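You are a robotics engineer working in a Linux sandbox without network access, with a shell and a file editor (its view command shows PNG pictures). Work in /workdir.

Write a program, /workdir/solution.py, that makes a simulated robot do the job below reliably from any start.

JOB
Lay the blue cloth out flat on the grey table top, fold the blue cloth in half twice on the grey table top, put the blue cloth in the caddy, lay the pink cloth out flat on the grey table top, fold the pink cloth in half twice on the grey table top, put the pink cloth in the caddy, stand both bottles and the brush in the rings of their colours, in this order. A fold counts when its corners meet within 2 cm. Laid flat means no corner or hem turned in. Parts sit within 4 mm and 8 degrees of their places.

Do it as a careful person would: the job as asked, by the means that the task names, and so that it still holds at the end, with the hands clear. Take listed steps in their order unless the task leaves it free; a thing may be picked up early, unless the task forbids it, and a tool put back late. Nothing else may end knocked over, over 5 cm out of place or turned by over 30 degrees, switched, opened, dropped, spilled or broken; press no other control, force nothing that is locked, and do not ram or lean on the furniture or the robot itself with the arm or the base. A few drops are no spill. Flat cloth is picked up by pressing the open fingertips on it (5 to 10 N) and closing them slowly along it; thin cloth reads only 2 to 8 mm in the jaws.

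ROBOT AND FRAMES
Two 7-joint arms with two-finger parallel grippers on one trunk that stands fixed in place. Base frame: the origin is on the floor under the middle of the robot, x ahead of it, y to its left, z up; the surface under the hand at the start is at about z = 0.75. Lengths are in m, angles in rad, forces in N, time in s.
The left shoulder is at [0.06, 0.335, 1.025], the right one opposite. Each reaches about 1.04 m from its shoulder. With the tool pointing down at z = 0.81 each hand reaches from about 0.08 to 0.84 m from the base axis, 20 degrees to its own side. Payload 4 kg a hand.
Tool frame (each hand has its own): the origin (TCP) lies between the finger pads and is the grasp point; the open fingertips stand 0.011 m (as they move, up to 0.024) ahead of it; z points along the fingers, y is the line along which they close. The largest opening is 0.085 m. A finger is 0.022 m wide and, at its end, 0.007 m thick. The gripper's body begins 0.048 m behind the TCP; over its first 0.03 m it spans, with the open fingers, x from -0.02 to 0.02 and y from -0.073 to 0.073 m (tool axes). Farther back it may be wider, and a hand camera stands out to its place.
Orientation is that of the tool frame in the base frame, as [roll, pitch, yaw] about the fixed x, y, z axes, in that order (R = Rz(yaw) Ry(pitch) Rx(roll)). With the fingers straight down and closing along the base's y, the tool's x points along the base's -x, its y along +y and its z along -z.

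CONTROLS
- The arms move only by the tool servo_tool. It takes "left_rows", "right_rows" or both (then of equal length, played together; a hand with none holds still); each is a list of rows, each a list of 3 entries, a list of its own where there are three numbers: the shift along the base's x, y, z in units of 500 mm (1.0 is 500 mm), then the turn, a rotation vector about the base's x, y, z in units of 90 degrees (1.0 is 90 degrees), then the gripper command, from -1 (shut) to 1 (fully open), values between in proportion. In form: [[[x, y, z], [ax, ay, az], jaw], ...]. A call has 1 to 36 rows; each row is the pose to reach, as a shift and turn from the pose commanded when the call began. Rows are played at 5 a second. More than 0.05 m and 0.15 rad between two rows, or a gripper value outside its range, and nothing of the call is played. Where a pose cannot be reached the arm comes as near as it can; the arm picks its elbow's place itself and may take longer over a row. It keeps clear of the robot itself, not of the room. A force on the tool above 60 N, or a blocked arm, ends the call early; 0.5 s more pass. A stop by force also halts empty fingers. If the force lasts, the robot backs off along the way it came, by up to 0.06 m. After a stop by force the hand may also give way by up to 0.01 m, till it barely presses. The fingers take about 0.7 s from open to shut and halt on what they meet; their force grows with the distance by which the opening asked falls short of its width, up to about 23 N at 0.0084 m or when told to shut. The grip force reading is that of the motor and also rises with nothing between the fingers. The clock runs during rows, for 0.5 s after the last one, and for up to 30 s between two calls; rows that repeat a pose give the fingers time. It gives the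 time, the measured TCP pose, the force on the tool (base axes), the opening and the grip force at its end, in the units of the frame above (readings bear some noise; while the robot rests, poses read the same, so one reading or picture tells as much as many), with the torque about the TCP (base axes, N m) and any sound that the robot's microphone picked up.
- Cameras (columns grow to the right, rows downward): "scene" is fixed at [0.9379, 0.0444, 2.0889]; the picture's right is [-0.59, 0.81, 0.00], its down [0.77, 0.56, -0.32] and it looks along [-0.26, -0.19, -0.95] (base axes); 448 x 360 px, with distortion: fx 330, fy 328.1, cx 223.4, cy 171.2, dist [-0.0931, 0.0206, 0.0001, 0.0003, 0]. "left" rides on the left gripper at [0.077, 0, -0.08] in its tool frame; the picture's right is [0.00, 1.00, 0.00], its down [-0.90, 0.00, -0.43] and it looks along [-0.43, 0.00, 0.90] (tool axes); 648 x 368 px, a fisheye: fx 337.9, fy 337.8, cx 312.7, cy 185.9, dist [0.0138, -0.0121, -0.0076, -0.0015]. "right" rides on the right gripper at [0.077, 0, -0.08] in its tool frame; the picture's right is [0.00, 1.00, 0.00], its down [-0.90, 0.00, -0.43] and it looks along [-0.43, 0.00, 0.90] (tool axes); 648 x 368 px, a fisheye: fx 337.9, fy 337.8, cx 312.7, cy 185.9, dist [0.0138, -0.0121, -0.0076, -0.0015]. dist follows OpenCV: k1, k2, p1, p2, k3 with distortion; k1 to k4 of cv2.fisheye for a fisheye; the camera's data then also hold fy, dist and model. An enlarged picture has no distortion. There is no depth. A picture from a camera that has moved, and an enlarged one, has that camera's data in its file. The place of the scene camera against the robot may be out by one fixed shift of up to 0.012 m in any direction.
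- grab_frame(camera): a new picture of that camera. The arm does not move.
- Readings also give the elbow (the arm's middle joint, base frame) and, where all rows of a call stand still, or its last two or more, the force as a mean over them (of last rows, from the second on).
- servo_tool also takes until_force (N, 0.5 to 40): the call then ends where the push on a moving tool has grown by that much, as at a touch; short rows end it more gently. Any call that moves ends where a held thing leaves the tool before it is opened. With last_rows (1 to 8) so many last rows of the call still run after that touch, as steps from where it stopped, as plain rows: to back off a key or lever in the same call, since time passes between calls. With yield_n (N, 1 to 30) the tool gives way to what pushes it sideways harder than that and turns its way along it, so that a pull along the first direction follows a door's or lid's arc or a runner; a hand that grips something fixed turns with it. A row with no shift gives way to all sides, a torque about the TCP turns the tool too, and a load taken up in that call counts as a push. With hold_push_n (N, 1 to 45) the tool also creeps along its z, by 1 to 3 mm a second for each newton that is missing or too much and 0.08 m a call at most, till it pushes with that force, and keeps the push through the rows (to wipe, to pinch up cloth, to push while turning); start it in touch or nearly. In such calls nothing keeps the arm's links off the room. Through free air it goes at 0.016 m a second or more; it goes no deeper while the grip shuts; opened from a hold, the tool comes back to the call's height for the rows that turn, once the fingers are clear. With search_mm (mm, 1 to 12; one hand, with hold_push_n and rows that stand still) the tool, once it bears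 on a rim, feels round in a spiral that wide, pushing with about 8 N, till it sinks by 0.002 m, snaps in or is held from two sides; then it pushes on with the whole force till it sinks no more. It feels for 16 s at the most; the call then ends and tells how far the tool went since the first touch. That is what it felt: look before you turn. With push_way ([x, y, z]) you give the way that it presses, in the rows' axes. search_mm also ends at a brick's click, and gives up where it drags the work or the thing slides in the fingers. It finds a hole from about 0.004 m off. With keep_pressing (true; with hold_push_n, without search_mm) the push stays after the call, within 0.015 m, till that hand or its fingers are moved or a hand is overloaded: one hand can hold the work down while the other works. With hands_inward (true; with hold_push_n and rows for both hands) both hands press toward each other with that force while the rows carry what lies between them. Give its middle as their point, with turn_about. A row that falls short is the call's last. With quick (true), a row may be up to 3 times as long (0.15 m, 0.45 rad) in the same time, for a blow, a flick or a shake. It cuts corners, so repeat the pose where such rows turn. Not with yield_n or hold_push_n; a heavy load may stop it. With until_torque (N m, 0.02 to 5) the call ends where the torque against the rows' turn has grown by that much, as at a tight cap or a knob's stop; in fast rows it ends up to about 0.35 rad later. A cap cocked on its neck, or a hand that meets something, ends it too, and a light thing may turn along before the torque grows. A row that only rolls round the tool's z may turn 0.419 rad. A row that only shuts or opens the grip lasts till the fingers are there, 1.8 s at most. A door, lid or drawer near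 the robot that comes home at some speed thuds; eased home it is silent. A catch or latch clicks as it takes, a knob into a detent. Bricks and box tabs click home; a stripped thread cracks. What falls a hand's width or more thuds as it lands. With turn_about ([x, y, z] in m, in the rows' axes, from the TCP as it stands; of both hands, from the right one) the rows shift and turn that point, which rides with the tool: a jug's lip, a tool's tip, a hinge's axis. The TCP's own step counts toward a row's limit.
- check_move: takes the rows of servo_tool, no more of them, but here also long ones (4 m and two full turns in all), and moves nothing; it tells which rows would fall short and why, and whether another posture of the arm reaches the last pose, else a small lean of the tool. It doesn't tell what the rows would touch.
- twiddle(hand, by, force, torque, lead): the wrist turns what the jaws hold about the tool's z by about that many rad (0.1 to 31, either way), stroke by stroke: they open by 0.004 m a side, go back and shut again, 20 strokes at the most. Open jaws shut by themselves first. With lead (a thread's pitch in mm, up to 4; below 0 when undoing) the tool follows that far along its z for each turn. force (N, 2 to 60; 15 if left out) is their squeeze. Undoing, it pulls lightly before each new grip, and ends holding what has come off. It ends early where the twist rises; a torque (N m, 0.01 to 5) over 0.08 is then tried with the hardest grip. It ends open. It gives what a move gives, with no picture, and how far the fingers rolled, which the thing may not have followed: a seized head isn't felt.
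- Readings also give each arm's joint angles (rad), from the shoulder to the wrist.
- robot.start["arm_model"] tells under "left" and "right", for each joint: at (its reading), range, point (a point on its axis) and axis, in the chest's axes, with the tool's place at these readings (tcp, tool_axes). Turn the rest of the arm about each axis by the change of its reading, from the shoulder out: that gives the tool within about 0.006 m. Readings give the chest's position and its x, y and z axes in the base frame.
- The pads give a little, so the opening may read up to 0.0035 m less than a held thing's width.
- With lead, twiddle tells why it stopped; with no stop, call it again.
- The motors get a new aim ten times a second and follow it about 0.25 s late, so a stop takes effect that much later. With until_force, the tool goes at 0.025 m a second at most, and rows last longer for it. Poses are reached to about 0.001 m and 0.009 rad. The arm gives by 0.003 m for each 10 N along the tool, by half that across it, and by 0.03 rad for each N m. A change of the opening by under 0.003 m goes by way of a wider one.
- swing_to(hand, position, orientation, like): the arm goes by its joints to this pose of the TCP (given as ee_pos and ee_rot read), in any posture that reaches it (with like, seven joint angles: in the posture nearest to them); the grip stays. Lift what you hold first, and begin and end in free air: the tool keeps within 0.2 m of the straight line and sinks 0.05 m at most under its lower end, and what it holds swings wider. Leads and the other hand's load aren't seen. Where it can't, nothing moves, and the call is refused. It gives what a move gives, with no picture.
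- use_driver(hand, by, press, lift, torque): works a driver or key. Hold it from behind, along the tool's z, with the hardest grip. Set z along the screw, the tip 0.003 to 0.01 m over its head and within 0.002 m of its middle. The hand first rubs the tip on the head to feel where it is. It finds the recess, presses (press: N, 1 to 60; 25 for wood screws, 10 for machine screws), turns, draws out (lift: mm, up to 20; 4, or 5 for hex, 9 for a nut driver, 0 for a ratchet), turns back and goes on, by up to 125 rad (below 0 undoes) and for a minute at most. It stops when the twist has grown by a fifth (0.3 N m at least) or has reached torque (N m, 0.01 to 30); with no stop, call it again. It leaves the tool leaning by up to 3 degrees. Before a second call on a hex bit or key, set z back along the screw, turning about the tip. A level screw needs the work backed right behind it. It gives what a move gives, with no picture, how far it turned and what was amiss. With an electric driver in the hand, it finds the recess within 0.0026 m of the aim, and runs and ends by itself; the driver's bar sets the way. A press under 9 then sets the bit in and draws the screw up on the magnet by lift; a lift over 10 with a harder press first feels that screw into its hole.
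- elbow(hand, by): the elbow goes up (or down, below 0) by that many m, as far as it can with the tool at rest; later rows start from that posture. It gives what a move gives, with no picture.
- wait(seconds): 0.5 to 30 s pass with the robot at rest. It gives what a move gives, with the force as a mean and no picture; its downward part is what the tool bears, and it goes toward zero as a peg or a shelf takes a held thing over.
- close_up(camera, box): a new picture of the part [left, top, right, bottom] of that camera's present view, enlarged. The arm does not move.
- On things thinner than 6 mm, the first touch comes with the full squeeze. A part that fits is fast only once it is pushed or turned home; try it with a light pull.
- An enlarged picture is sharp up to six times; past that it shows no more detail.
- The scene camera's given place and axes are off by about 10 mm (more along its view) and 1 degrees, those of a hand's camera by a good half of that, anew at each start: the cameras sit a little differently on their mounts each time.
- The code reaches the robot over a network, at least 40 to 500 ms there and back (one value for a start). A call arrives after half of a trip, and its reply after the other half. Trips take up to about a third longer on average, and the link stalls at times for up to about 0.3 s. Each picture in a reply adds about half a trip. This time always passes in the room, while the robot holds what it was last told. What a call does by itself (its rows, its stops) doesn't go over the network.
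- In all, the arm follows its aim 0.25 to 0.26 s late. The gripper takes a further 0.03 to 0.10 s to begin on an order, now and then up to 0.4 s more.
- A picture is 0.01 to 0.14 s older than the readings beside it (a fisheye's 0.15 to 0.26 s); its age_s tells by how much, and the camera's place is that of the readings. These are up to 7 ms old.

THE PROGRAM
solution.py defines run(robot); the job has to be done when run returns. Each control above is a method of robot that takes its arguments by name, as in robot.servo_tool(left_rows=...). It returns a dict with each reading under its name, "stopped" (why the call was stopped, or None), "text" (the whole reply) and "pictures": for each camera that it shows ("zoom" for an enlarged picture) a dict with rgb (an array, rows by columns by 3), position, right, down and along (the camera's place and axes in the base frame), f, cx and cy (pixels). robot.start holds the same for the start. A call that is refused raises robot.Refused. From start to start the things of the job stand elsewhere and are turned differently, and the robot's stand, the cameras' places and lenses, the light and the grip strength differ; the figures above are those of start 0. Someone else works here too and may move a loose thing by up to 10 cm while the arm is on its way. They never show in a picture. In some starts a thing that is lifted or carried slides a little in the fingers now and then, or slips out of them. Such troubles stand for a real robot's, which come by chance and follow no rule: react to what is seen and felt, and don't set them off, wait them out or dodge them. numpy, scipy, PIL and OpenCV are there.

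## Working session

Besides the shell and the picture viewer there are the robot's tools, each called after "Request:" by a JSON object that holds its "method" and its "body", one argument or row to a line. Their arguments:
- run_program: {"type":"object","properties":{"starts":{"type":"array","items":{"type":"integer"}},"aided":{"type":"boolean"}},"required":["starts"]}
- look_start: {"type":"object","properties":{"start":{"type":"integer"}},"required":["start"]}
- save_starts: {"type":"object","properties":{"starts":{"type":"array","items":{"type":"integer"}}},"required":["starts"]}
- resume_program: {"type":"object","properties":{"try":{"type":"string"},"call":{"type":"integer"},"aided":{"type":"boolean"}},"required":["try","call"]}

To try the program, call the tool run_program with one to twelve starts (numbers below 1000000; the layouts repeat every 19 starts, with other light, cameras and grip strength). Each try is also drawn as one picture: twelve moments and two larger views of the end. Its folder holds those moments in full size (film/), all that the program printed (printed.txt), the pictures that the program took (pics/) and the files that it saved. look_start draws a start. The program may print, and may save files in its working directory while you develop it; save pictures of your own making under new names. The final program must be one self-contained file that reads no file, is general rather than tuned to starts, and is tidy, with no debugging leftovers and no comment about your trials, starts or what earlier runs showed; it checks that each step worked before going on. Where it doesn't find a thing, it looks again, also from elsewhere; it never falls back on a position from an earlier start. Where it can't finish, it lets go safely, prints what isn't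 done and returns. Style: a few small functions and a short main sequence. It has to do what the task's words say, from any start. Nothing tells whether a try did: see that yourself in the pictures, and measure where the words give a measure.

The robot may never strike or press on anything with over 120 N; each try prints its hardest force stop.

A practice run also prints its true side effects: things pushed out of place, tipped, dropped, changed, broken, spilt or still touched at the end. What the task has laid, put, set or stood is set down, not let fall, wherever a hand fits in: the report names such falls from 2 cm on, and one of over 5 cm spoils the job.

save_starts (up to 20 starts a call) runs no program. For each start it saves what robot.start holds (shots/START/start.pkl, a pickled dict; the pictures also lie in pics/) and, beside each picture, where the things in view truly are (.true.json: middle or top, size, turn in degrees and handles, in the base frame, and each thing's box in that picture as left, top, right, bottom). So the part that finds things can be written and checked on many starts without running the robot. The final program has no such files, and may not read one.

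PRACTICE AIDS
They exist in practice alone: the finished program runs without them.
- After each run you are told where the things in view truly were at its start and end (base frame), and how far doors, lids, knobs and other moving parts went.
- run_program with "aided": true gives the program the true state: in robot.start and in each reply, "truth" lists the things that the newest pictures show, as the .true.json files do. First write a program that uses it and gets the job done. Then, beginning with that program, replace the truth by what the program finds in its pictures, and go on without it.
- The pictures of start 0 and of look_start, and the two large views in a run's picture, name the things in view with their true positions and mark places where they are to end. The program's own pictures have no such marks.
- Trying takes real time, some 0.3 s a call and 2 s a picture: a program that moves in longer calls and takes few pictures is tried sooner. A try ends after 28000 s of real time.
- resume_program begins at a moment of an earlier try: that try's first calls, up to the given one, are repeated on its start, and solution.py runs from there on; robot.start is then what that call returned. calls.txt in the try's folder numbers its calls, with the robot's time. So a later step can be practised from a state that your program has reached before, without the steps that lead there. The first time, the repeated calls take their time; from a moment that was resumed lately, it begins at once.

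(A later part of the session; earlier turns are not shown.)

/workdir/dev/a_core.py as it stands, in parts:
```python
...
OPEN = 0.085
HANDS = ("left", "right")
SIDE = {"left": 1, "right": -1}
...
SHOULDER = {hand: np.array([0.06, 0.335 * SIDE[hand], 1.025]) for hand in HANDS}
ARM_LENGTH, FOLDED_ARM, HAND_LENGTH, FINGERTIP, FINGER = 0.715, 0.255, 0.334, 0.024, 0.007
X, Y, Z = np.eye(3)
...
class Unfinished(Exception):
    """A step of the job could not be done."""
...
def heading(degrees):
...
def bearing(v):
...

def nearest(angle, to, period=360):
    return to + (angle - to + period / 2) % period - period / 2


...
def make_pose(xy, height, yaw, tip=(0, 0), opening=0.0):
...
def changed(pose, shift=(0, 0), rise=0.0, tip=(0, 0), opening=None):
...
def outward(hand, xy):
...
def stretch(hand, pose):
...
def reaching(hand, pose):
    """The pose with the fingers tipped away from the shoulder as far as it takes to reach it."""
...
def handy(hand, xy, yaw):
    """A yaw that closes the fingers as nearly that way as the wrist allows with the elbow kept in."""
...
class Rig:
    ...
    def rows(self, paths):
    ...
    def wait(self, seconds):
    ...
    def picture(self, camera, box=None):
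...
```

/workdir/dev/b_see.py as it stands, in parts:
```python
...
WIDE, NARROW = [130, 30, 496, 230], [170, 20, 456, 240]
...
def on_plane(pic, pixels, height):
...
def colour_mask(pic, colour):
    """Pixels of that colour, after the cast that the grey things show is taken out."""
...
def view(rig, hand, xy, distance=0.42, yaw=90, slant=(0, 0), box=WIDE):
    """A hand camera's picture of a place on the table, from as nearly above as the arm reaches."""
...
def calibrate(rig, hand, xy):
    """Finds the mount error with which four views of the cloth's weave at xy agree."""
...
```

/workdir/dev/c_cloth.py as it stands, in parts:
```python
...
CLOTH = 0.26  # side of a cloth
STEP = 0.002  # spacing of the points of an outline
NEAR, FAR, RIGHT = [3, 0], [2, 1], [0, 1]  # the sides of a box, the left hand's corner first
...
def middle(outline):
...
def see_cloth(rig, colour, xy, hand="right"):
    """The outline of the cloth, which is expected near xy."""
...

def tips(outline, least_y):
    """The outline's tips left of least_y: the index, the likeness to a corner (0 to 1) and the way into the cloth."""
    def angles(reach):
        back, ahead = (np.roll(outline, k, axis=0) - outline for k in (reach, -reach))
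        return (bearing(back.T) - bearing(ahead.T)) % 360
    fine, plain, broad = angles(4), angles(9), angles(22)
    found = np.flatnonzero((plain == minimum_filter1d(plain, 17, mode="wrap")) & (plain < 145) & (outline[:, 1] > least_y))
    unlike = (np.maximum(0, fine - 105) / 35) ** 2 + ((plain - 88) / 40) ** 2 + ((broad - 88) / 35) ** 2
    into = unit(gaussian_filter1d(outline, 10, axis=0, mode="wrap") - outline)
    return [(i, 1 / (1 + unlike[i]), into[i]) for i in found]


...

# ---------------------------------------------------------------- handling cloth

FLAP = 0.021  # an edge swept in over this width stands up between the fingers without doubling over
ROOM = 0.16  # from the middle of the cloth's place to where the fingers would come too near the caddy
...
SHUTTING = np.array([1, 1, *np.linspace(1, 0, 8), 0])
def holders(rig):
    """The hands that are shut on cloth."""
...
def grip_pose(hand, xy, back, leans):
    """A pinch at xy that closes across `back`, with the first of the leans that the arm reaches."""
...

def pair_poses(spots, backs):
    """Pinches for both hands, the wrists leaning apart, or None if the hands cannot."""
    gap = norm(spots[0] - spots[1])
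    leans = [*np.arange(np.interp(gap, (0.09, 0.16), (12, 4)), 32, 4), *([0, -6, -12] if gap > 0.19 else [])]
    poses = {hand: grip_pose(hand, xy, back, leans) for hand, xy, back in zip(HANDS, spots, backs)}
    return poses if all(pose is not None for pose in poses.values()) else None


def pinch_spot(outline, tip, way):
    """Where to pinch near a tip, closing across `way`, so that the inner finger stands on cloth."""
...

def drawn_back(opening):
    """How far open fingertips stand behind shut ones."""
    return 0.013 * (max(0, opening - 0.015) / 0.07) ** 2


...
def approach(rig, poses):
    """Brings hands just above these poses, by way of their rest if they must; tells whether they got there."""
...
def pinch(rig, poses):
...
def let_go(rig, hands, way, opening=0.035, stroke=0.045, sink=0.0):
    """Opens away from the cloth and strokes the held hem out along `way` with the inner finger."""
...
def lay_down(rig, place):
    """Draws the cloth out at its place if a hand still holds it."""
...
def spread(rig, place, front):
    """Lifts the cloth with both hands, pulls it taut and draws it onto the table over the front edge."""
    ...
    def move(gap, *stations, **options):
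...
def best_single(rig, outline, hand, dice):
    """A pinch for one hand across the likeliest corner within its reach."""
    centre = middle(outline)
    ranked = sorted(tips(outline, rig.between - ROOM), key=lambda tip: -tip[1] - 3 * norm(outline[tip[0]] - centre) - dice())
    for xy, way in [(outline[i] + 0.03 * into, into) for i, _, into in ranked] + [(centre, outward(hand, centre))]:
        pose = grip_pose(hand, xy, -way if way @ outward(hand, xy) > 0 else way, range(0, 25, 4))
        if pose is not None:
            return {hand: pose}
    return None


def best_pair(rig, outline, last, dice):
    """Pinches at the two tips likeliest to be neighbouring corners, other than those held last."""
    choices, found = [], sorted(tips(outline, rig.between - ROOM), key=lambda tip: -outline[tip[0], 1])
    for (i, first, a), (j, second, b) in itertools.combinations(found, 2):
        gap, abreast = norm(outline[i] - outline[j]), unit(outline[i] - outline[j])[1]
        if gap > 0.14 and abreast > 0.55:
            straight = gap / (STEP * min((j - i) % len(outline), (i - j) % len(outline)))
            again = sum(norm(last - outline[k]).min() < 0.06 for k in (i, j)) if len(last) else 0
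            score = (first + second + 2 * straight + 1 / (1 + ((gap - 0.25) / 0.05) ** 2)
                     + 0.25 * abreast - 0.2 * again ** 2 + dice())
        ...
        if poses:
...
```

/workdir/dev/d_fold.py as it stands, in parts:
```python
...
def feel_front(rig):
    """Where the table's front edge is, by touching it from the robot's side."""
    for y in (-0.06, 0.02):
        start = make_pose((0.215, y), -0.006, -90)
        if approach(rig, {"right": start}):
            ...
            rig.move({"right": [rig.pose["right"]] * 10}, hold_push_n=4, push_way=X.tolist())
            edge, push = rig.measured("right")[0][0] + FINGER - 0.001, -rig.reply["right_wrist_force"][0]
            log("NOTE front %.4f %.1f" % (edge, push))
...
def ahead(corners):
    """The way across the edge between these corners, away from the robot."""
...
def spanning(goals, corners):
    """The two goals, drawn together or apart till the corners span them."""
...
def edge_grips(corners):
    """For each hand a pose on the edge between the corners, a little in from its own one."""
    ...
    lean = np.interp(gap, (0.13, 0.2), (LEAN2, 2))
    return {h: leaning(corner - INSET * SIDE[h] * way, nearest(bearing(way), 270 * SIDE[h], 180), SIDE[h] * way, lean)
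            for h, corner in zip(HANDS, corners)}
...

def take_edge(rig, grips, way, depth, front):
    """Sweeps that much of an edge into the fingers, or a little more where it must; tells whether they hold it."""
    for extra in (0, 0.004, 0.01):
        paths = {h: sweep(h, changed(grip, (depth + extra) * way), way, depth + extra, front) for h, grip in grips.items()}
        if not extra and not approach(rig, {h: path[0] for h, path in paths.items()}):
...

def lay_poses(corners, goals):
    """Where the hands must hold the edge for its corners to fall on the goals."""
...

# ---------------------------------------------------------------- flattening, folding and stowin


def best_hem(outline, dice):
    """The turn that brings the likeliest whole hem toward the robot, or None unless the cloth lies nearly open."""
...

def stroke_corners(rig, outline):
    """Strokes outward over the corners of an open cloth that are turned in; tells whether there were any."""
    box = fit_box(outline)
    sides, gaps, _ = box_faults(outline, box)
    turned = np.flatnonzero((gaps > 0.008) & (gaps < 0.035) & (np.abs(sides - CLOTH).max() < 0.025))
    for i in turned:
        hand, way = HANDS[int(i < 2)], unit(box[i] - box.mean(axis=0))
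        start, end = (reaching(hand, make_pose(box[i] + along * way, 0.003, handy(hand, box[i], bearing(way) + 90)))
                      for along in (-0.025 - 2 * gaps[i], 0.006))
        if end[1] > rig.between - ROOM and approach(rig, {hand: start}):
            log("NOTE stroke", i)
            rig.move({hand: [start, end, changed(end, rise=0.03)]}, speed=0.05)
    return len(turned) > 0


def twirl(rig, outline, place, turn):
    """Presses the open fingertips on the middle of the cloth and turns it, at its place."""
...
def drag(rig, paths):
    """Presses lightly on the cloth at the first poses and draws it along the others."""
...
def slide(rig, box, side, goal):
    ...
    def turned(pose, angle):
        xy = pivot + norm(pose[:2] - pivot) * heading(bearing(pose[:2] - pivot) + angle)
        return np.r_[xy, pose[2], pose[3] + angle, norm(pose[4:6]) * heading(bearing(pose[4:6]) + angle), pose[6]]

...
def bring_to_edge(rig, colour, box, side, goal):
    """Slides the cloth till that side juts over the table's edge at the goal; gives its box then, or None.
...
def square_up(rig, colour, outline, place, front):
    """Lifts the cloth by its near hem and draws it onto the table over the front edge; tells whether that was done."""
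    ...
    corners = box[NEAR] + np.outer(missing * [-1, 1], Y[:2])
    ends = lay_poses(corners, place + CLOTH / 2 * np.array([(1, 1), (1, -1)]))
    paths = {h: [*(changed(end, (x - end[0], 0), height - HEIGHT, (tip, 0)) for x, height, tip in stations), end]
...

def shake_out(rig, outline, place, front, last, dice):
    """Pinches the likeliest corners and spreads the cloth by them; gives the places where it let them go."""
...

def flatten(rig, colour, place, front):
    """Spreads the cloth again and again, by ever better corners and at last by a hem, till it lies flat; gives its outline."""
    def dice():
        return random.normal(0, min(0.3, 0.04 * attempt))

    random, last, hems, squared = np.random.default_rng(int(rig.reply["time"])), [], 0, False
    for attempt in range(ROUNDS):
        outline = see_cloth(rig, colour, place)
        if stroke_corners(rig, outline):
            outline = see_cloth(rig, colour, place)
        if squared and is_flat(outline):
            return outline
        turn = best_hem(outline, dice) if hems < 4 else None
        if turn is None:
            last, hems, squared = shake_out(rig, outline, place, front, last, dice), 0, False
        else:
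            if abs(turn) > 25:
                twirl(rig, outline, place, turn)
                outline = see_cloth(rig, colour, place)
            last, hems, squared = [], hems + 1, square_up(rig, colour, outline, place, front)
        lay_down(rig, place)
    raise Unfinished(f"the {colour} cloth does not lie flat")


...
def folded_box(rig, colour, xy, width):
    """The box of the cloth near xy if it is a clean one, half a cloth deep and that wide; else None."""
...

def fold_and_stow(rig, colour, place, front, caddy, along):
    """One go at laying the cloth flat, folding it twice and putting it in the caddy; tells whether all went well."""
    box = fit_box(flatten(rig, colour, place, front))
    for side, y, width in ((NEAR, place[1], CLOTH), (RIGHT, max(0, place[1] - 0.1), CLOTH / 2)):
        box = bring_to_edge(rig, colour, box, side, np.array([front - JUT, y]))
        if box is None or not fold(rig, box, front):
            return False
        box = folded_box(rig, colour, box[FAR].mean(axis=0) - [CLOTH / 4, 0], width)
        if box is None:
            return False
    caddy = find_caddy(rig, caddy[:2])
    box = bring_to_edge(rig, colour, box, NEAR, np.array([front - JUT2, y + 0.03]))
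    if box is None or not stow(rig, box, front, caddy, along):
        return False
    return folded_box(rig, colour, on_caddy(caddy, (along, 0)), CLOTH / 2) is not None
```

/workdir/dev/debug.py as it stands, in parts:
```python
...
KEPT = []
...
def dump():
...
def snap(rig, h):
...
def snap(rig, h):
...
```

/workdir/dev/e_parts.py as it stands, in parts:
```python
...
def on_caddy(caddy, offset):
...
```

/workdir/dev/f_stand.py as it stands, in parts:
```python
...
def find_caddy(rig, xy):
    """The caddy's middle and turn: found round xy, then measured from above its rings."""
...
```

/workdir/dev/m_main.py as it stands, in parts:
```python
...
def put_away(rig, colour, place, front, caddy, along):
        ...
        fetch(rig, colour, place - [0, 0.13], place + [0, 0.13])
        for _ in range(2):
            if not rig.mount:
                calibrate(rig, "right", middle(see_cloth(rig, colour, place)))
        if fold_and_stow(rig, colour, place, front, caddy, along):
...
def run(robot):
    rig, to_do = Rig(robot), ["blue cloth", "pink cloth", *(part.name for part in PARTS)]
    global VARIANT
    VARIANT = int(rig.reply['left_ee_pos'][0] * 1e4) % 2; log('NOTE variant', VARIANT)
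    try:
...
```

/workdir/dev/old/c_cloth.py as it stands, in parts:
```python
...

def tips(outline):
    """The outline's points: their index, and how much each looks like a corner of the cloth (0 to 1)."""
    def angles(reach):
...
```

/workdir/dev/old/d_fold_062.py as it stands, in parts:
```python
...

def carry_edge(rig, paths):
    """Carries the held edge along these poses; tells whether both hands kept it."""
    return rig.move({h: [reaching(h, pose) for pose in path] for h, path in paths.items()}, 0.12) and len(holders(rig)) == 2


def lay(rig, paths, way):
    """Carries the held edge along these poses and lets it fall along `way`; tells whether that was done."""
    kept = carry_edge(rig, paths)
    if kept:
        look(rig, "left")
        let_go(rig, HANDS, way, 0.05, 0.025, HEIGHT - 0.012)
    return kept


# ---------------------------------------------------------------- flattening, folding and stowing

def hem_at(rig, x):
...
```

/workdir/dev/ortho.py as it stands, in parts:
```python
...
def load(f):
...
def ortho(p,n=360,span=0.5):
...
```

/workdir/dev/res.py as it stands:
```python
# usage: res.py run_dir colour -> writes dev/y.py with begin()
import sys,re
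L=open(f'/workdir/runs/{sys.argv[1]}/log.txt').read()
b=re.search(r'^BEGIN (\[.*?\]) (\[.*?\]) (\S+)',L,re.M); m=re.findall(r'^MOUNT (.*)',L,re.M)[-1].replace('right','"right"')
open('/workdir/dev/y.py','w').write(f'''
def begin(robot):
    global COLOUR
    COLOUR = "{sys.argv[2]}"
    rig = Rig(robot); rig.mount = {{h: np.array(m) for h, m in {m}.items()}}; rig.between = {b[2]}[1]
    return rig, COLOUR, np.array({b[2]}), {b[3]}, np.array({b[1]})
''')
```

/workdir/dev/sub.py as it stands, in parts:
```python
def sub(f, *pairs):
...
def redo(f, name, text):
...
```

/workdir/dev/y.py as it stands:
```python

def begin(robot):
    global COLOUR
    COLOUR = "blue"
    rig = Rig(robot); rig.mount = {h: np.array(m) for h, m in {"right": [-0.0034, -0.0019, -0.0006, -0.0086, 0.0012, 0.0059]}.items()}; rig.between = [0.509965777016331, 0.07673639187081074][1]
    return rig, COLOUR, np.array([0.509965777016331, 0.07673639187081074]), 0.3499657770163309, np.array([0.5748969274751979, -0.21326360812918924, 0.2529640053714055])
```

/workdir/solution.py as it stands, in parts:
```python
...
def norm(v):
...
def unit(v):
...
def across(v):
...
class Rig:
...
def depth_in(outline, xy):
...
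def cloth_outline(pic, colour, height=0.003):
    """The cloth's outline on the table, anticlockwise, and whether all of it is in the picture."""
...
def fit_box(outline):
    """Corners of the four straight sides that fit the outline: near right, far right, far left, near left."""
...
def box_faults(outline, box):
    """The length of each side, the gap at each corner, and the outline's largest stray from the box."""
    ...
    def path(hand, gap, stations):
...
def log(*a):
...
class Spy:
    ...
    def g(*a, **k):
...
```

View /workdir/pics/m.png

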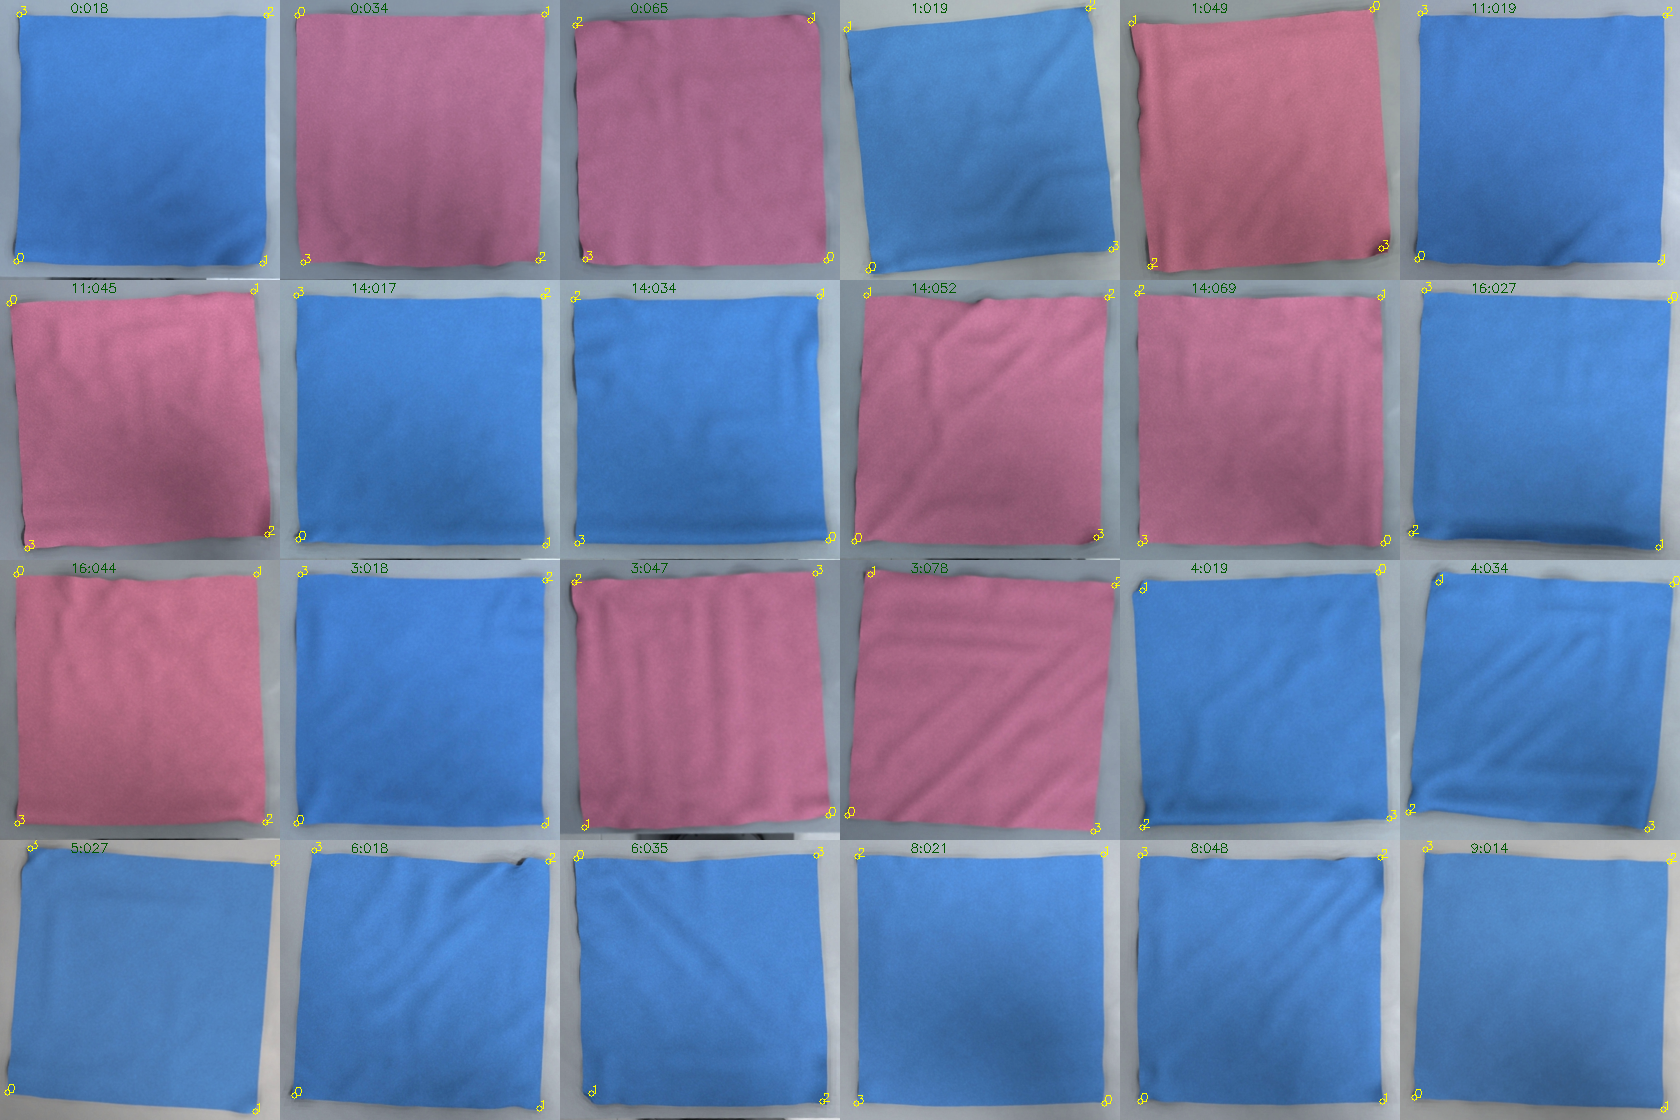

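```bash
cd /workdir; cat > dev/ears.py <<'E'
import sys; sys.path[:0]=['/workdir/dev','/workdir']
from ortho import *
import solution as S
from solution import norm,unit
def local(o,c):
    i=np.argmin(norm(o-c)); L=[]
    for s in (-1,1):
        a,b=(o[(i+s*np.arange(*r))%len(o)].mean(0) for r in ((6,11),(16,28)))
        L.append(np.cross([*a,1],[*b,1]))
    m=np.cross(*L); m=m[:2]/m[2]; return m,-S.depth_in(o,m)
def fill(o,c,d):
    t=o[np.argmax(o@d)]; s=(o-t)@d
    k=(s<-0.008)&(s>-0.022)&(norm(o-t)<0.06); u=(o-t)[k]@S.across(d)
    return np.mean([np.mean((abs(u)+s[k])[u*g>0]) for g in (1,-1)])
R=[]
for f in sorted(glob.glob(f'/workdir/runs/{sys.argv[1]}*/k*.pkl')):
    p=load(f)
    if 'centre' not in p: continue
    t=[t for t in p['truth'] if t['name']==p['colour']+' cloth']
    if not t or t[0]['lies_open']<0.94: continue
    C=np.array(t[0]['own_corners'])
    o,_=S.cloth_outline(p,p['colour']); b=S.fit_box(o); g=S.box_faults(o,b)[1]
    fr=float([l for l in open(os.path.dirname(f)+'/log.txt') if 'NOTE front' in l][0].split()[2])
    for i in range(4):
        if b[i,0]<fr+0.005: continue
        m,lg=local(o,b[i]); j=np.argmin(norm(C[:,:2]-m)); d=unit(b[i]-b.mean(0))
        tipd=(o@d).max()-C[j,:2]@d
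        R.append((1000*tipd,1000*(C[j,2]-.75),1000*g[i],1000*lg,1000*fill(o,b[i],d),j,i,f[-11:-4]))
A=np.array([r[:5] for r in R]); print(len(A),np.percentile(A,[10,50,80,90],axis=0).round(1))
for r in sorted(R,key=lambda r:-r[4])[:60]: print('in%.0f z%.0f g%.1f l%.1f f%.1f c%d b%d %s'%r,end=' | ')
E
python3 dev/ears.py 068
```

```text
335 [[-3.   1.   0.7 -0.5 -0.6]
 [-1.   3.   2.5  1.6  1.6]
 [ 1.6  8.   6.   3.8  4.1]
 [ 4.5 11.   8.3  5.9  7.3]]
in-2 z1 g19.6 l10.6 f18.8 c3 b0 t0/k061 | in12 z11 g19.0 l12.7 f18.7 c3 b0 t1/k048 | in6 z18 g21.7 l11.9 f17.2 c1 b1 t0/k015 | in15 z1 g14.4 l13.6 f17.0 c3 b1 t1/k046 | in14 z1 g16.8 l14.1 f16.6 c3 b2 t1/k044 | in2 z8 g16.1 l5.0 f15.5 c3 b3 t0/k064 | in2 z8 g15.1 l6.6 f15.0 c3 b0 t0/k056 | in2 z8 g15.5 l6.5 f14.9 c3 b0 t0/k055 | in9 z0 g13.6 l11.9 f14.8 c3 b2 t1/k043 | in1 z5 g15.5 l6.8 f14.8 c3 b3 t0/k051 | in1 z8 g15.3 l7.0 f12.3 c3 b0 t0/k059 | in-1 z1 g15.0 l0.2 f12.0 c3 b3 t5/k024 | in1 z8 g12.4 l6.6 f11.7 c3 b0 t0/k060 | in8 z22 g15.5 l3.3 f11.3 c3 b3 t5/k017 | in2 z8 g12.2 l5.6 f11.3 c1 b1 t0/k064 | in-2 z2 g11.8 l3.5 f10.0 c3 b2 t5/k020 | in-2 z3 g12.0 l3.3 f10.0 c3 b2 t5/k022 | in4 z15 g11.0 l4.3 f9.4 c3 b2 t5/k026 | in9 z1 g6.8 l7.6 f9.2 c3 b2 t5/k052 | in8 z11 g10.3 l9.7 f9.0 c1 b2 t3/k073 | in-0 z5 g11.4 l2.7 f9.0 c3 b2 t5/k021 | in2 z8 g7.9 l7.6 f8.8 c1 b1 t0/k065 | in2 z8 g7.4 l7.7 f8.7 c1 b1 t0/k066 | in8 z4 g11.1 l12.4 f8.6 c1 b3 t3/k074 | in8 z9 g8.5 l9.5 f8.6 c1 b2 t3/k077 | in4 z13 g5.9 l7.6 f8.3 c1 b3 t8/k076 | in6 z11 g8.3 l9.0 f7.9 c1 b3 t6/k035 | in-1 z1 g9.8 l3.7 f7.5 c0 b0 t3/k046 | in8 z11 g10.3 l10.0 f7.5 c1 b2 t3/k072 | in-3 z1 g4.0 l6.2 f7.4 c3 b1 14/k051 | in3 z8 g7.6 l10.2 f7.4 c1 b1 t5/k023 | in5 z1 g7.6 l8.8 f7.4 c1 b2 t0/k061 | in12 z23 g10.3 l-1.8 f7.3 c0 b1 t0/k055 | in4 z8 g7.8 l9.7 f7.3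 c1 b1 t5/k024 | in6 z10 g7.2 l6.1 f7.3 c1 b2 t4/k034 | in5 z1 g7.5 l8.3 f7.3 c1 b2 t0/k060 | in8 z11 g9.1 l10.7 f7.2 c1 b2 t3/k071 | in3 z8 g7.4 l10.1 f7.2 c1 b1 t5/k025 | in6 z7 g7.5 l11.6 f7.1 c1 b2 t4/k020 | in6 z7 g7.5 l11.6 f7.1 c1 b2 t4/k019 | in6 z10 g6.9 l5.7 f7.1 c1 b2 t4/k035 | in-2 z1 g3.6 l5.8 f7.0 c3 b1 14/k050 | in7 z16 g6.9 l3.9 f6.5 c3 b0 t1/k049 | in2 z10 g6.5 l5.9 f6.4 c3 b0 14/k052 | in2 z6 g6.6 l3.4 f6.1 c3 b3 t0/k065 | in-3 z1 g6.0 l3.0 f5.9 c1 b0 t0/k018 | in2 z7 g9.3 l1.7 f5.6 c3 b3 t5/k023 | in-1 z1 g14.6 l2.0 f5.6 c2 b3 t1/k044 | in6 z10 g5.7 l1.5 f5.5 c0 b2 t8/k077 | in-1 z1 g13.4 l1.9 f5.4 c2 b3 t1/k043 | in-2 z1 g12.4 l1.3 f5.4 c2 b2 t1/k046 | in1 z11 g8.1 l5.6 f5.1 c2 b2 t1/k042 | in7 z10 g6.3 l1.4 f5.1 c0 b2 t8/k078 | in6 z2 g3.0 l4.5 f4.8 c0 b2 t3/k070 | in1 z11 g6.6 l3.6 f4.6 c2 b3 t1/k048 | in7 z10 g4.6 l2.0 f4.6 c0 b2 t8/k076 | in-2 z1 g5.6 l4.0 f4.5 c0 b0 t3/k047 | in2 z11 g6.2 l3.5 f4.4 c2 b3 t1/k049 | in-0 z4 g4.9 l6.6 f4.4 c3 b3 16/k018 | in-2 z1 g4.5 l3.2 f4.3 c2 b0 t5/k018 | 
```

```bash
cd /workdir; for s in 0 1 3 5; do python3 dev/brief.py 068_start$s | sed 's/{[^}]*}//g; s/#[0-9]*//g; s/(j[^)]*)//g' | grep -o "[0-9:]* (stroke.*(stroke.\{60\}" | cut -c1-800; echo; done; cat > dev/crn.py <<'E'
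import sys; sys.path.insert(0,'/workdir/dev')
from ortho import *
r=sys.argv[1]; rows=[]; n=130
for f in sys.argv[2:]:
    s,c,a,b=map(int,f.split(':')); ims=[]
    for k in range(a,b+1):
        p=load(f'/workdir/runs/{r}_start{s}/k{k:03d}.pkl')
        if 'centre' not in p: continue
        t=[t for t in p['truth'] if t['name']==p['colour']+' cloth'][0]; q=np.array(t['own_corners'][c]); p['centre']=0.88*q[:2]+0.12*p['centre']
        m=ortho(p,n,0.08); m=cv2.convertScaleAbs(m,alpha=min(2,135/m.mean())); cv2.putText(m,f'{s}:{k} z{1000*q[2]-750:.0f}',(20,12),0,0.42,(0,90,0),1); ims.append(m)
    rows.append(np.hstack((ims+[ims[0]*0]*13)[:13]))
cv2.imwrite('/workdir/pics/m.png',np.vstack(rows))
E
python3 dev/crn.py 068 0:3:54:66 0:1:54:66 1:3:41:50 3:1:69:79 5:1:17:28 5:3:17:28
```

```text
 (stroke 3) 52:100 (twirl 179) 53:75 54:91  (square) w1.9,7.7 55:100 (stroke 1) 56:100 (twirl 88) 57:88 58:93  (square) w1.5,1.6 59:97 w1.4,1.9 60:100 (stroke 0) 61:100 (twirl -180) 62:79 63:82  (square) w1.8,1.8 64:99 (stroke 1) Sr (stroke 3) 65:100 66:100  w1.6,1.7 67:52 68:52  w2.0,1.9 69:27 72:2

 (stroke 2) (stroke 3) 44:100 (twirl -90) 45:88 46:98  47:97  (square) w1.6,1.8 48:100 (stroke 0) 49:100 50:100  w1.4,1.6 51:52 52:52  w1.8,2.2 Sl 53:26 5
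37:93 (stroke 1) (stroke 3) 38:94 (twirl -99) 39:76 40:83 42:83 (twirl -99) 43:84 44

46:100 (stroke 0) (stroke 3) 47:100 48:100  w1.6,1.8 Sl 49:53 50:53  w2.0,2.1 51:27 54:27  w8.9 55:35 (AGAIN) 57:35 w1.6 59:21 w3.5 61:23 w2.3,2.0 62:39 w3.1,2.8 64:38 w3.2,2.5 66:46 w2.4,7.7 67:81 68:81  (square) w2.2,1.5 69:99 70:100  (square) w1.8,2.1 Sl 71:100 Sr (stroke 2) 72:100 73:100  (square) w1.5,1.8 74:100 Sr (stroke 3) 75:100 76:100  (square) w1.8,1.8 Sl 77:100 Sr (stroke 2) 78:100 79:100  w1.7,1.5 80:54 81:54  w1.9,2.3 Sl 82:28 8

 (stroke 3) 18:99 19:99  (square) w1.7,1.4 20:100 Sr (stroke 2) 21:100 22:100  (square) w1.3,1.7 23:100 Sr (stroke 3) 24:100 25:100  (square) w1.6,1.7 26:100 Sr (stroke 2) 27:100 28:100  w1.3,0.0 w1.9 29:52 30:52  w1.8,2.5 Sl 31
 (stroke 2) (stroke 3) 51:98 52:98  (square) w1.5,1.7 (STOPPED the pink cloth d
```

View /workdir/pics/m.png

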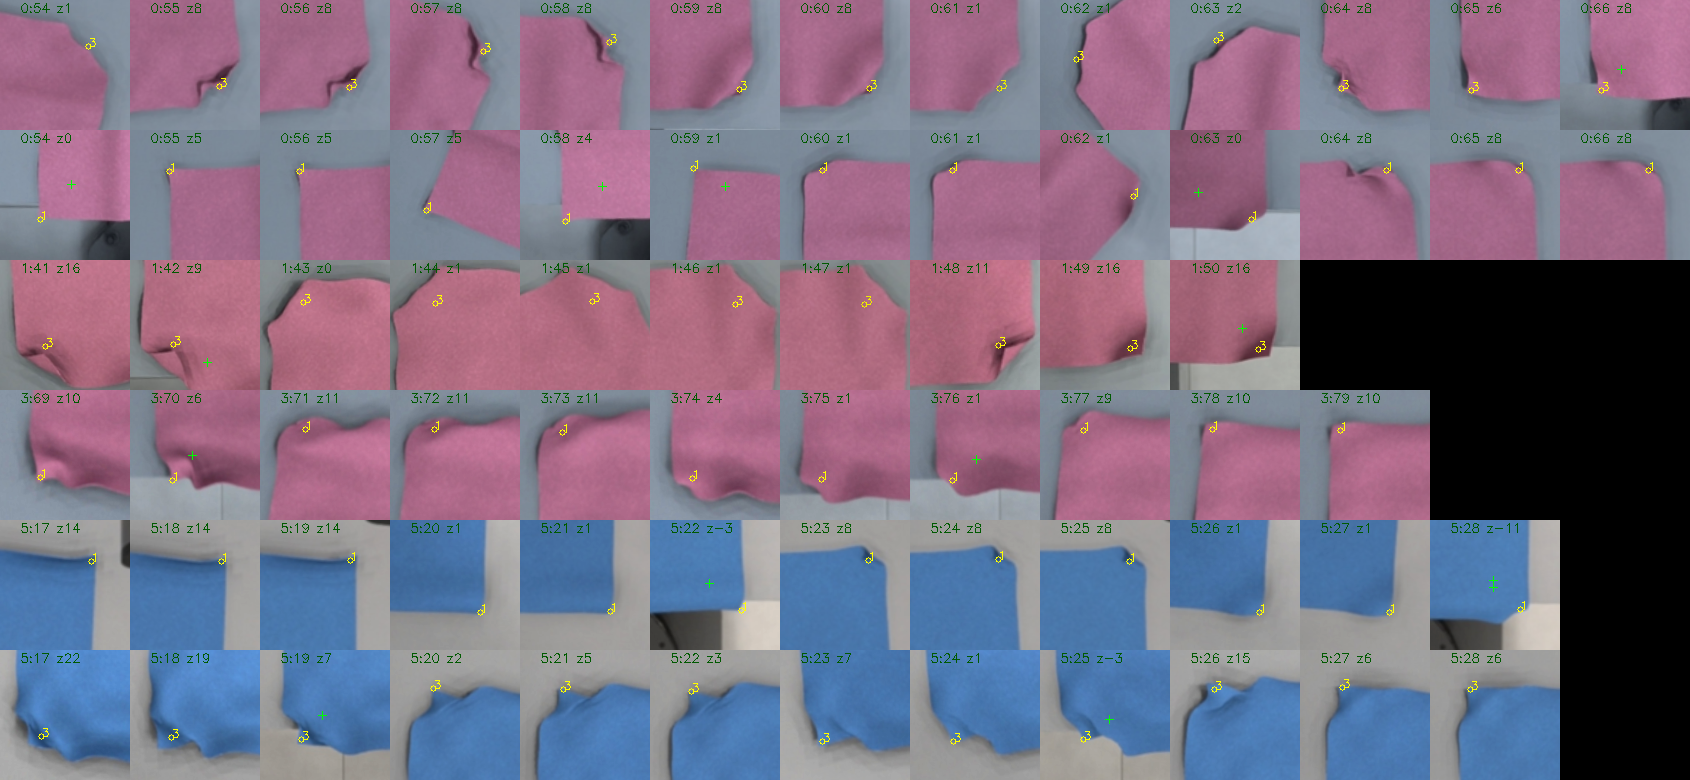

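```bash
cd /workdir; mkdir -p dev/old/v068; cp dev/[a-m]_*.py dev/z.py dev/old/v068/; cat > /tmp/e.py <<'E'
import sys; sys.path.insert(0,'/workdir/dev')
from sub import *
sub('d_fold.py',('make_pose((0.215, y), -0.006, -90)','make_pose((0.22, y), -0.012, 0)'),('+ FINGER - 0.001','+ FINGER / 2 - 0.001'))
sub('a_core.py',('0.024, 0.007','0.024, 0.022'))
redo('c_cloth.py','best_pair','''
def likely_pairs(outline, last, dice):
    """Pairs of tips, the left one first, by their likelihood of being neighbouring corners other than those held last."""
    choices, found = [], sorted(tips(outline), key=lambda tip: -outline[tip[0], 1])
    for (i, first, _), (j, second, _) in itertools.combinations(found, 2):
        gap, abreast = norm(outline[i] - outline[j]), unit(outline[i] - outline[j])[1]
        if gap > 0.14:
            straight = gap / (STEP * min((j - i) % len(outline), (i - j) % len(outline)))
            again = sum(norm(last - outline[k]).min() < 0.06 for k in (i, j)) if len(last) else 0
            choices.append((first + second + 2 * straight + 1 / (1 + ((gap - 0.25) / 0.05) ** 2)
                            + 0.25 * abreast - (0, 0.2, 1.5)[again] + dice(), outline[[i, j]]))
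    return [pair for _, pair in sorted(choices, key=lambda choice: -choice[0])]
''')
redo('c_cloth.py','pair_poses','')
sub('c_cloth.py',('def drawn_back(','''def pair_poses(rig, outline, pair):
    """Pinches at a pair of tips, the wrists leaning apart, or None if the hands cannot."""
    way = unit(pair[0] - pair[1])
    spots = [pinch_spot(outline, tip, -SIDE[hand] * way) for hand, tip in zip(HANDS, pair)]
    gap = norm(spots[0] - spots[1])
    leans = [*np.arange(np.interp(gap, (0.09, 0.16), (12, 4)), 32, 4), *([0, -6, -12] if gap > 0.19 else [])]
    poses = {hand: grip_pose(hand, xy, SIDE[hand] * way, leans) for hand, xy in zip(HANDS, spots)}
    feasible = way[1] > 0.55 and spots[1][1] > rig.between - ROOM and all(pose is not None for pose in poses.values())
    return poses if feasible else None


def drawn_back('''),
 ('def tips(outline, least_y):\n    """The outline\'s tips left of least_y:','def tips(outline):\n    """The outline\'s tips:'),
 (' & (outline[:, 1] > least_y)',''),
 ('tips(outline, rig.between - ROOM), key=lambda tip: -tip[1]','tips(outline), key=lambda tip: -tip[1]'),
 ('for i, _, into in ranked]','for i, _, into in ranked if outline[i, 1] > rig.between - ROOM]'),
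 ('''

# ---------------------------------------------------------------- handling cloth''','''

def bluntness(outline, way):
    """How much the outline's tip in that direction falls short of a square corner."""
    offsets = outline - outline[np.argmax(outline @ way)]
    back, aside = -offsets @ way, offsets @ across(way)
    flanks = [(back > 0.008) & (back < 0.022) & (sign * aside > 0) for sign in (1, -1)]
    return np.mean([np.mean((np.abs(aside) - back)[flank]) for flank in flanks if flank.any()])


# ---------------------------------------------------------------- handling cloth'''))
redo('d_fold.py','shake_out','''
def shake_out(rig, colour, outline, place, front, last, dice):
    """Spreads the cloth by its likeliest corners, first turning them abreast; gives the places where it let them go."""
    pairs = likely_pairs(outline, last, dice)
    if pairs and not pair_poses(rig, outline, pairs[0]):
        turn = nearest(90 - bearing(pairs[0][0] - pairs[0][1]), 0, 180)
        expected = place + [0.02, 0] + [rotated(tip - middle(outline), turn) for tip in pairs[0]]
        outline = twirl(rig, colour, middle(outline), place + [0.02, 0], turn)
        pairs = sorted(likely_pairs(outline, [], dice), key=lambda pair: norm(pair - expected).sum())
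    poses = next(filter(None, (pair_poses(rig, outline, pair) for pair in pairs)), best_single(rig, outline, "left", dice))
    if poses and len(pinch(rig, poses)) == 2:
        spread(rig, place, front)
        if not holders(rig):
            return np.array([rig.pose[h][:2] - [0.075, 0] for h in HANDS])
    return []
''')
sub('a_core.py',('def nearest(','''def rotated(v, degrees):
    return norm(v) * heading(bearing(v) + degrees)


def nearest('''))
redo('d_fold.py','twirl','''
def twirl(rig, colour, xy, goal, turn):
    """Presses the open fingertips on the cloth at xy, turns it and slides it to the goal; gives its outline then."""
    log("NOTE twirl %.0f" % turn)
    yaw = min(-80, bearing(outward("right", goal)) - 200 + abs(turn) / 2) - abs(turn) / 2
    drag(rig, {"right": [reaching("right", make_pose(spot, 0.003 - drawn_back(OPEN), yaw + angle / 2, opening=OPEN))
                         for spot, angle in ((xy, -turn), ((xy + goal) / 2, turn), (goal, turn))]})
    return see_cloth(rig, colour, goal)
''')
redo('d_fold.py','stroke_corners','''
def stroke_corners(rig, outline):
    """Strokes open and presses the corners of an open cloth that are turned in; tells whether there were any."""
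    box = fit_box(outline)
    sides, gaps, _ = box_faults(outline, box)
    turned = np.flatnonzero(((gaps > 0.01) | (ears(outline) > EAR)) & (gaps < 0.035) & (np.abs(sides - CLOTH).max() < 0.025))
    for i in turned:
        hand, way = HANDS[int(i < 2)], unit(box[i] - box.mean(axis=0))
        start, end = (reaching(hand, make_pose(box[i] + along * way, 0.003, handy(hand, box[i], bearing(way) + 90)))
                      for along in (-0.025 - 2 * gaps[i], -0.003))
        if end[1] > rig.between - ROOM and approach(rig, {hand: start}):
            log("NOTE stroke", i)
            rig.move({hand: [start, end]}, speed=0.05)
            rig.move({hand: [rig.pose[hand]] * 15}, hold_push_n=6)
    return len(turned) > 0
''')
redo('d_fold.py','is_flat','''
def ears(outline):
    box = fit_box(outline)
    return np.array([bluntness(outline, way) for way in unit(box - box.mean(axis=0))])


def is_flat(outline, ear):
    sides, gaps, stray = box_faults(outline, fit_box(outline))
    log("NOTE ears", *np.round(1000 * ears(outline)).astype(int))
    return np.abs(sides - CLOTH).max() < 0.011 and max(*gaps, stray) < 0.01 and ears(outline).max() < ear
''')
redo('d_fold.py','flatten','''
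def flatten(rig, colour, place, front):
    """Spreads the cloth again and again, by ever better corners and at last by a hem, till it lies flat; gives its outline."""
    def dice():
        return random.normal(0, min(0.3, 0.04 * attempt))

    random, last, hems, squared, near_misses = np.random.default_rng(int(rig.reply["time"])), [], 0, False, 0
    for attempt in range(ROUNDS):
        outline = see_cloth(rig, colour, place)
        if stroke_corners(rig, outline):
            outline = see_cloth(rig, colour, place)
        if squared and is_flat(outline, EAR + 0.0007 * near_misses):
            return outline
        turn, near_misses = best_hem(outline, dice) if hems < 4 else None, near_misses + squared
        if turn is None:
            last, hems, squared = shake_out(rig, colour, outline, place, front, last, dice), 0, False
        else:
            if abs(turn) > 25:
                outline = twirl(rig, colour, middle(outline), place + [0.02, 0], turn)
            last, hems, squared = [], hems + 1, square_up(rig, colour, outline, place, front)
        lay_down(rig, place)
    raise Unfinished(f"the {colour} cloth does not lie flat")
''')
redo('d_fold.py','lay_poses','''
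def lay_poses(goals, fall):
    """Where the hands must hold an edge that falls that far ahead of them, for its corners to land on the goals."""
    return {h: changed(grip, -fall * ahead(goals), HEIGHT) for h, grip in edge_grips(goals).items()}
''')
redo('d_fold.py','lay','''
def carry_edge(rig, paths):
    """Takes both hands along these poses; tells whether they kept the edge."""
    return rig.move({h: [reaching(h, pose) for pose in path] for h, path in paths.items()}, 0.12) and len(holders(rig)) == 2


def lay(rig, paths, way):
    """Carries the held edge along these poses and lets it fall along `way`; tells whether both hands kept it."""
    kept = carry_edge(rig, paths)
    if kept:
        look(rig, "right")
        let_go(rig, HANDS, way, 0.05, *STROKE)
    return kept
''')
sub('d_fold.py',('ends = lay_poses(corners, place + CLOTH / 2 * np.array([(1, 1), (1, -1)]))','ends = lay_poses(spanning(place + CLOTH / 2 * np.array([(1, 1), (1, -1)]), corners), FLAP)'),
 ('''        xy = pivot + norm(pose[:2] - pivot) * heading(bearing(pose[:2] - pivot) + angle)
        return np.r_[xy, pose[2], pose[3] + angle, norm(pose[4:6]) * heading(bearing(pose[4:6]) + angle), pose[6]]''',
  '''        return np.r_[pivot + rotated(pose[:2] - pivot, angle), pose[2], pose[3] + angle, rotated(pose[4:6], angle), pose[6]]'''),
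 ('folding and stowin\n','folding and stowing\n'))
redo('d_fold.py','fold','''
def corner_below(rig, hand, colour, corner, way):
    """Where a far corner of the cloth, expected at `corner`, is by the camera of the hand above it."""
    pic = rig.picture(hand, NARROW)
    rim = np.argwhere(cv2.morphologyEx(cv2.medianBlur(colour_mask(pic, colour), 7), cv2.MORPH_GRADIENT, np.ones((2, 2))))
    points = on_plane(pic, rim[:, ::-1], 0.003) if len(rim) else rim
    points = points[norm(points - corner) < 0.024]
    out = points @ (way + SIDE[hand] * across(way))
    found = points[out > out.max() - 0.001].mean(axis=0) if len(points) else corner
    log("NOTE c" + hand[0], *np.round(1000 * (found - corner)).astype(int)); log("CORNER", hand, found.tolist())
    return found


def fold(rig, colour, box, front, fall, aside):
    """Lays the near side, which juts over the table's edge, on the far one; tells whether the hands kept it."""
    if not take_edge(rig, edge_grips(box[NEAR]), ahead(box[NEAR]), FLAP, front):
        return False
    way, stops = ahead(box[FAR]), lay_poses(spanning(box[FAR], box[NEAR]), 0.045)
    arc = ((0.16, 0.05), (0.5, 0.065), (0.8, 0.04), (1, 0.012))
    if not carry_edge(rig, {h: [changed(rig.pose[h] + share * (stops[h] - rig.pose[h]), rise=rise) for share, rise in arc]
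                            for h in HANDS}):
        return False
    rig.wait(0.5)
    far = np.array([corner_below(rig, h, colour, corner, way) for h, corner in zip(HANDS, box[FAR])])
    goals = spanning(far, box[NEAR])
    goals += far[1] - goals[1] if aside is None else aside * across(way)
    return lay(rig, {h: [pose] for h, pose in lay_poses(goals, fall).items()}, way)
''')
redo('d_fold.py','sweep','''
def sweep(hand, clamp, way, depth, front, scoop):
    """Poses in which the inner finger stays on the cloth while the outer one turns its edge up.

    The hand is tilted at first, so that the outer finger begins below the table top and gets under the hem."""
    def pose(opening, tilt, lean=0):
        return changed(clamp, -opening / 2 * heading(tilt)[0] * way, 0.011 * heading(lean)[1] - opening / 2 * heading(tilt)[1],
                       tilt * way + [0, lean * SIDE[hand]], opening)

    ledge = np.clip(clamp[0] - front, 0.012, depth)
    lean = next(lean for lean in range(60) if stretch(hand, pose(depth + 0.014, scoop, lean)) > FOLDED_ARM)
    openings = [*(ledge + 0.002 + (depth + 0.012 - ledge) * SHUTTING[:-1]), *(ledge - 0.001 * np.arange(-1, 3)), 0.005, 0, 0]
    tilts = np.interp(openings, (ledge - 0.002, ledge + 0.002), (0, scoop))
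    return [pose(opening, tilt, lean) for opening, tilt in zip(openings, tilts)]
''')
sub('d_fold.py',('def take_edge(rig, grips, way, depth, front):','def take_edge(rig, grips, way, depth, front, scoop=15):'),('depth + extra, front)','depth + extra, front, scoop)'))
redo('d_fold.py','stow','''
def take_pack(rig, colour, box, front):
    """Slides the folded cloth's four hems over the table's edge and takes them together; tells whether it holds them."""
    side, y = RIGHT, box[:, 1].mean() + 0.03
    for _ in range(3):
        goal = np.array([front - JUT2 + norm(box[side].mean(axis=0) - box.mean(axis=0)), y])
        box = fit_box(twirl(rig, colour, box.mean(axis=0), goal, nearest(-bearing(ahead(box[side])), 0)))
        side, way = NEAR, ahead(box[NEAR])
        log("NOTE jut", *np.round(1000 * (front - box[NEAR, 0])).astype(int))
        if np.abs(box[NEAR, 0] - front + JUT2).max() < 0.006:
            grip = make_pose(box[NEAR].mean(axis=0), 0, bearing(way) - 90)
            return any(take_edge(rig, {"right": grip}, way, front + 0.01 - grip[0], front, scoop) for scoop in (27.5, 22, 16))
    return False


def stow(rig, caddy, along):
    """Turns the held cloth and draws it over the caddy's rim, to lie that far along the caddy."""
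    start = rig.pose["right"][:2] + [0.012, 0]
    stations = ((0.16, 0.06, 10), (0.06, 0.055, 15), (-0.025, 0.035, 20), (-0.04, 0.014, 20))
    path = [*(make_pose(start + [0.085, 0] - 0.085 * heading(turn), 0.055, turn - 90) for turn in range(0, 91, 10)),
            *(make_pose(on_caddy(caddy, (along, side)), height, caddy[2], (0, tip)) for side, height, tip in stations)]
    if rig.move({"right": [reaching("right", pose) for pose in path]}, speed=0.1):
        look(rig, "right")
        pose = changed(rig.pose["right"], (0, -0.008), opening=0.03)
        rig.move({"right": [pose, pose, pose, changed(pose, (0, -0.012), 0.02), changed(pose, rise=0.06)]}, speed=0.05)
''')
redo('d_fold.py','fold_and_stow','''
def fold_and_stow(rig, colour, place, front, caddy, along):
    """One go at laying the cloth flat, folding it twice and putting it in the caddy; tells whether all went well."""
    box = fit_box(flatten(rig, colour, place, front))
    for side, y, width, fall, aside in ((NEAR, place[1], CLOTH, 0.016, 0.004), (RIGHT, max(0, place[1] - 0.1), CLOTH / 2, 0.025, None)):
        box = bring_to_edge(rig, colour, box, side, np.array([front - JUT, y]))
        if box is None or not fold(rig, colour, box, front, fall, aside):
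            return False
        box = folded_box(rig, colour, box[FAR].mean(axis=0) - [CLOTH / 4, 0], width)
        if box is None:
            return False
    view(rig, "right", box[1], 0.2, 225, (-28, 28), [240, 50, 386, 190]); KEPT[-1]["oblique"] = box; KEPT[-1]["colour"] = colour; dump()
    caddy = find_caddy(rig, caddy[:2])
    if not take_pack(rig, colour, box, front):
        return False
    stow(rig, caddy, along)
    return not holders(rig) and folded_box(rig, colour, on_caddy(caddy, (along, 0)), CLOTH / 2) is not None
''')
sub('m_main.py',('''        for _ in range(2):
            if not rig.mount:
                calibrate(rig, "right", middle(see_cloth(rig, colour, place)))''','''        for hand in 2 * HANDS:
            if hand not in rig.mount:
                calibrate(rig, hand, middle(see_cloth(rig, colour, place)))'''),
 ('global VARIANT','global STROKE, INSET'),("% 2; log('NOTE variant', VARIANT)","% 4; STROKE = ((0.025, 0.008), (0.012, 0.0))[VARIANT % 2]; INSET = (0.02, 0.026)[VARIANT // 2]; log('NOTE variant', VARIANT)"))
E
python3 /tmp/e.py; cat > dev/z.py <<'E'

ROUNDS = 14
INSET, LEAN2 = 0.02, 10
JUT, HEIGHT, JUT2, EAR, STROKE = 0.009, 0.02, 0.018, 0.0055, (0.025, 0.008)
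def look(rig, h="right"):
    snap(rig, h)
GOES = 1
E
sed -i 's/leaning(corner - INSET \* SIDE/leaning(corner - np.interp(gap, (0.13, 0.2), (0.02, INSET)) * SIDE/' dev/d_fold.py
sh dev/mk.sh dev/z.py dev/m_main.py; python3 - <<'E'
import pickle,glob
for s in range(40):
    try: d=pickle.load(open(f'/workdir/shots/{s}/start.pkl','rb')); print(s,int(d['left_ee_pos'][0]*1e4)%4,end=' | ')
    except Exception: pass
E
python3 dev/res.py 068_start14 blue; cat > dev/x.py <<'E'
def flatten(rig, colour, place, front):
    calibrate(rig, "left", place)
    outline = see_cloth(rig, colour, place); is_flat(outline, EAR)
    for p in likely_pairs(outline, [], lambda: 0): log(pair_poses(rig, outline, p))
    log(best_single(rig, outline, "left", lambda: 0))
    return outline
def run(robot):
    rig, colour, place, front, caddy = begin(robot)
    feel_front(rig)
    fold_and_stow(rig, colour, place, front, caddy, 0.082)
E
sh dev/mk.sh dev/z.py dev/y.py dev/x.py
```

```text
0 0 | 1 0 | 2 0 | 3 3 | 4 3 | 5 0 | 6 3 | 7 3 | 8 1 | 9 2 | 10 1 | 11 1 | 12 2 | 13 0 | 14 2 | 15 0 | 16 0 | 17 1 | 18 2 | 
```

Request:
{"method": "resume_program", "body": {
  "try": "068_start14",
  "call": 96,
  "aided": true
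}}

```text
start 14: the program ran to its end; ended at 382 s after 90 calls; force stops 0; side effects: none; picture: runs/073_start14/film.png
truly, at the start (base frame, m): blue cloth middle [0.448, 0.39, 0.767], its own corners [[0.469, 0.42, 0.75], [0.461, 0.337, 0.761], [0.494, 0.379, 0.771], [0.503, 0.508, 0.751]], 30% lying open; grey table top top [0.75, 0.05, 0.75], turned 90.0 degrees; caddy top [0.572, -0.215, 0.754], turned -90.0 degrees; pink cloth middle [0.718, 0.288, 0.767], its own corners [[0.655, 0.356, 0.751], [0.69, 0.27, 0.751], [0.825, 0.217, 0.751], [0.811, 0.322, 0.754]], 24% lying open; spray bottle middle [0.409, -0.465, 0.81], turned 55.0 degrees; polish bottle middle [0.475, -0.488, 0.795], turned -49.0 degrees; dusting brush middle [0.533, -0.412, 0.798], turned 164.0 degrees; panel caddy middle [0.572, -0.238, 0.77], turned -90.0 degrees
truly, at the end (base frame, m): blue cloth middle [0.653, -0.216, 0.757], its own corners [[0.724, -0.269, 0.755], [0.722, -0.271, 0.756], [0.717, -0.274, 0.757], [0.722, -0.27, 0.755]], 26% lying open; grey table top top [0.75, 0.05, 0.75], turned 90.0 degrees; caddy top [0.572, -0.215, 0.754], turned -90.0 degrees; pink cloth middle [0.617, 0.499, 0.765], its own corners [[0.534, 0.506, 0.751], [0.589, 0.462, 0.753], [0.667, 0.469, 0.751], [0.728, 0.545, 0.755]], 23% lying open; spray bottle middle [0.409, -0.465, 0.81], turned 55.0 degrees; polish bottle middle [0.475, -0.488, 0.795], turned -49.0 degrees; dusting brush middle [0.533, -0.412, 0.798], turned 164.0 degrees; panel caddy middle [0.572, -0.239, 0.77], turned -90.0 degrees
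```

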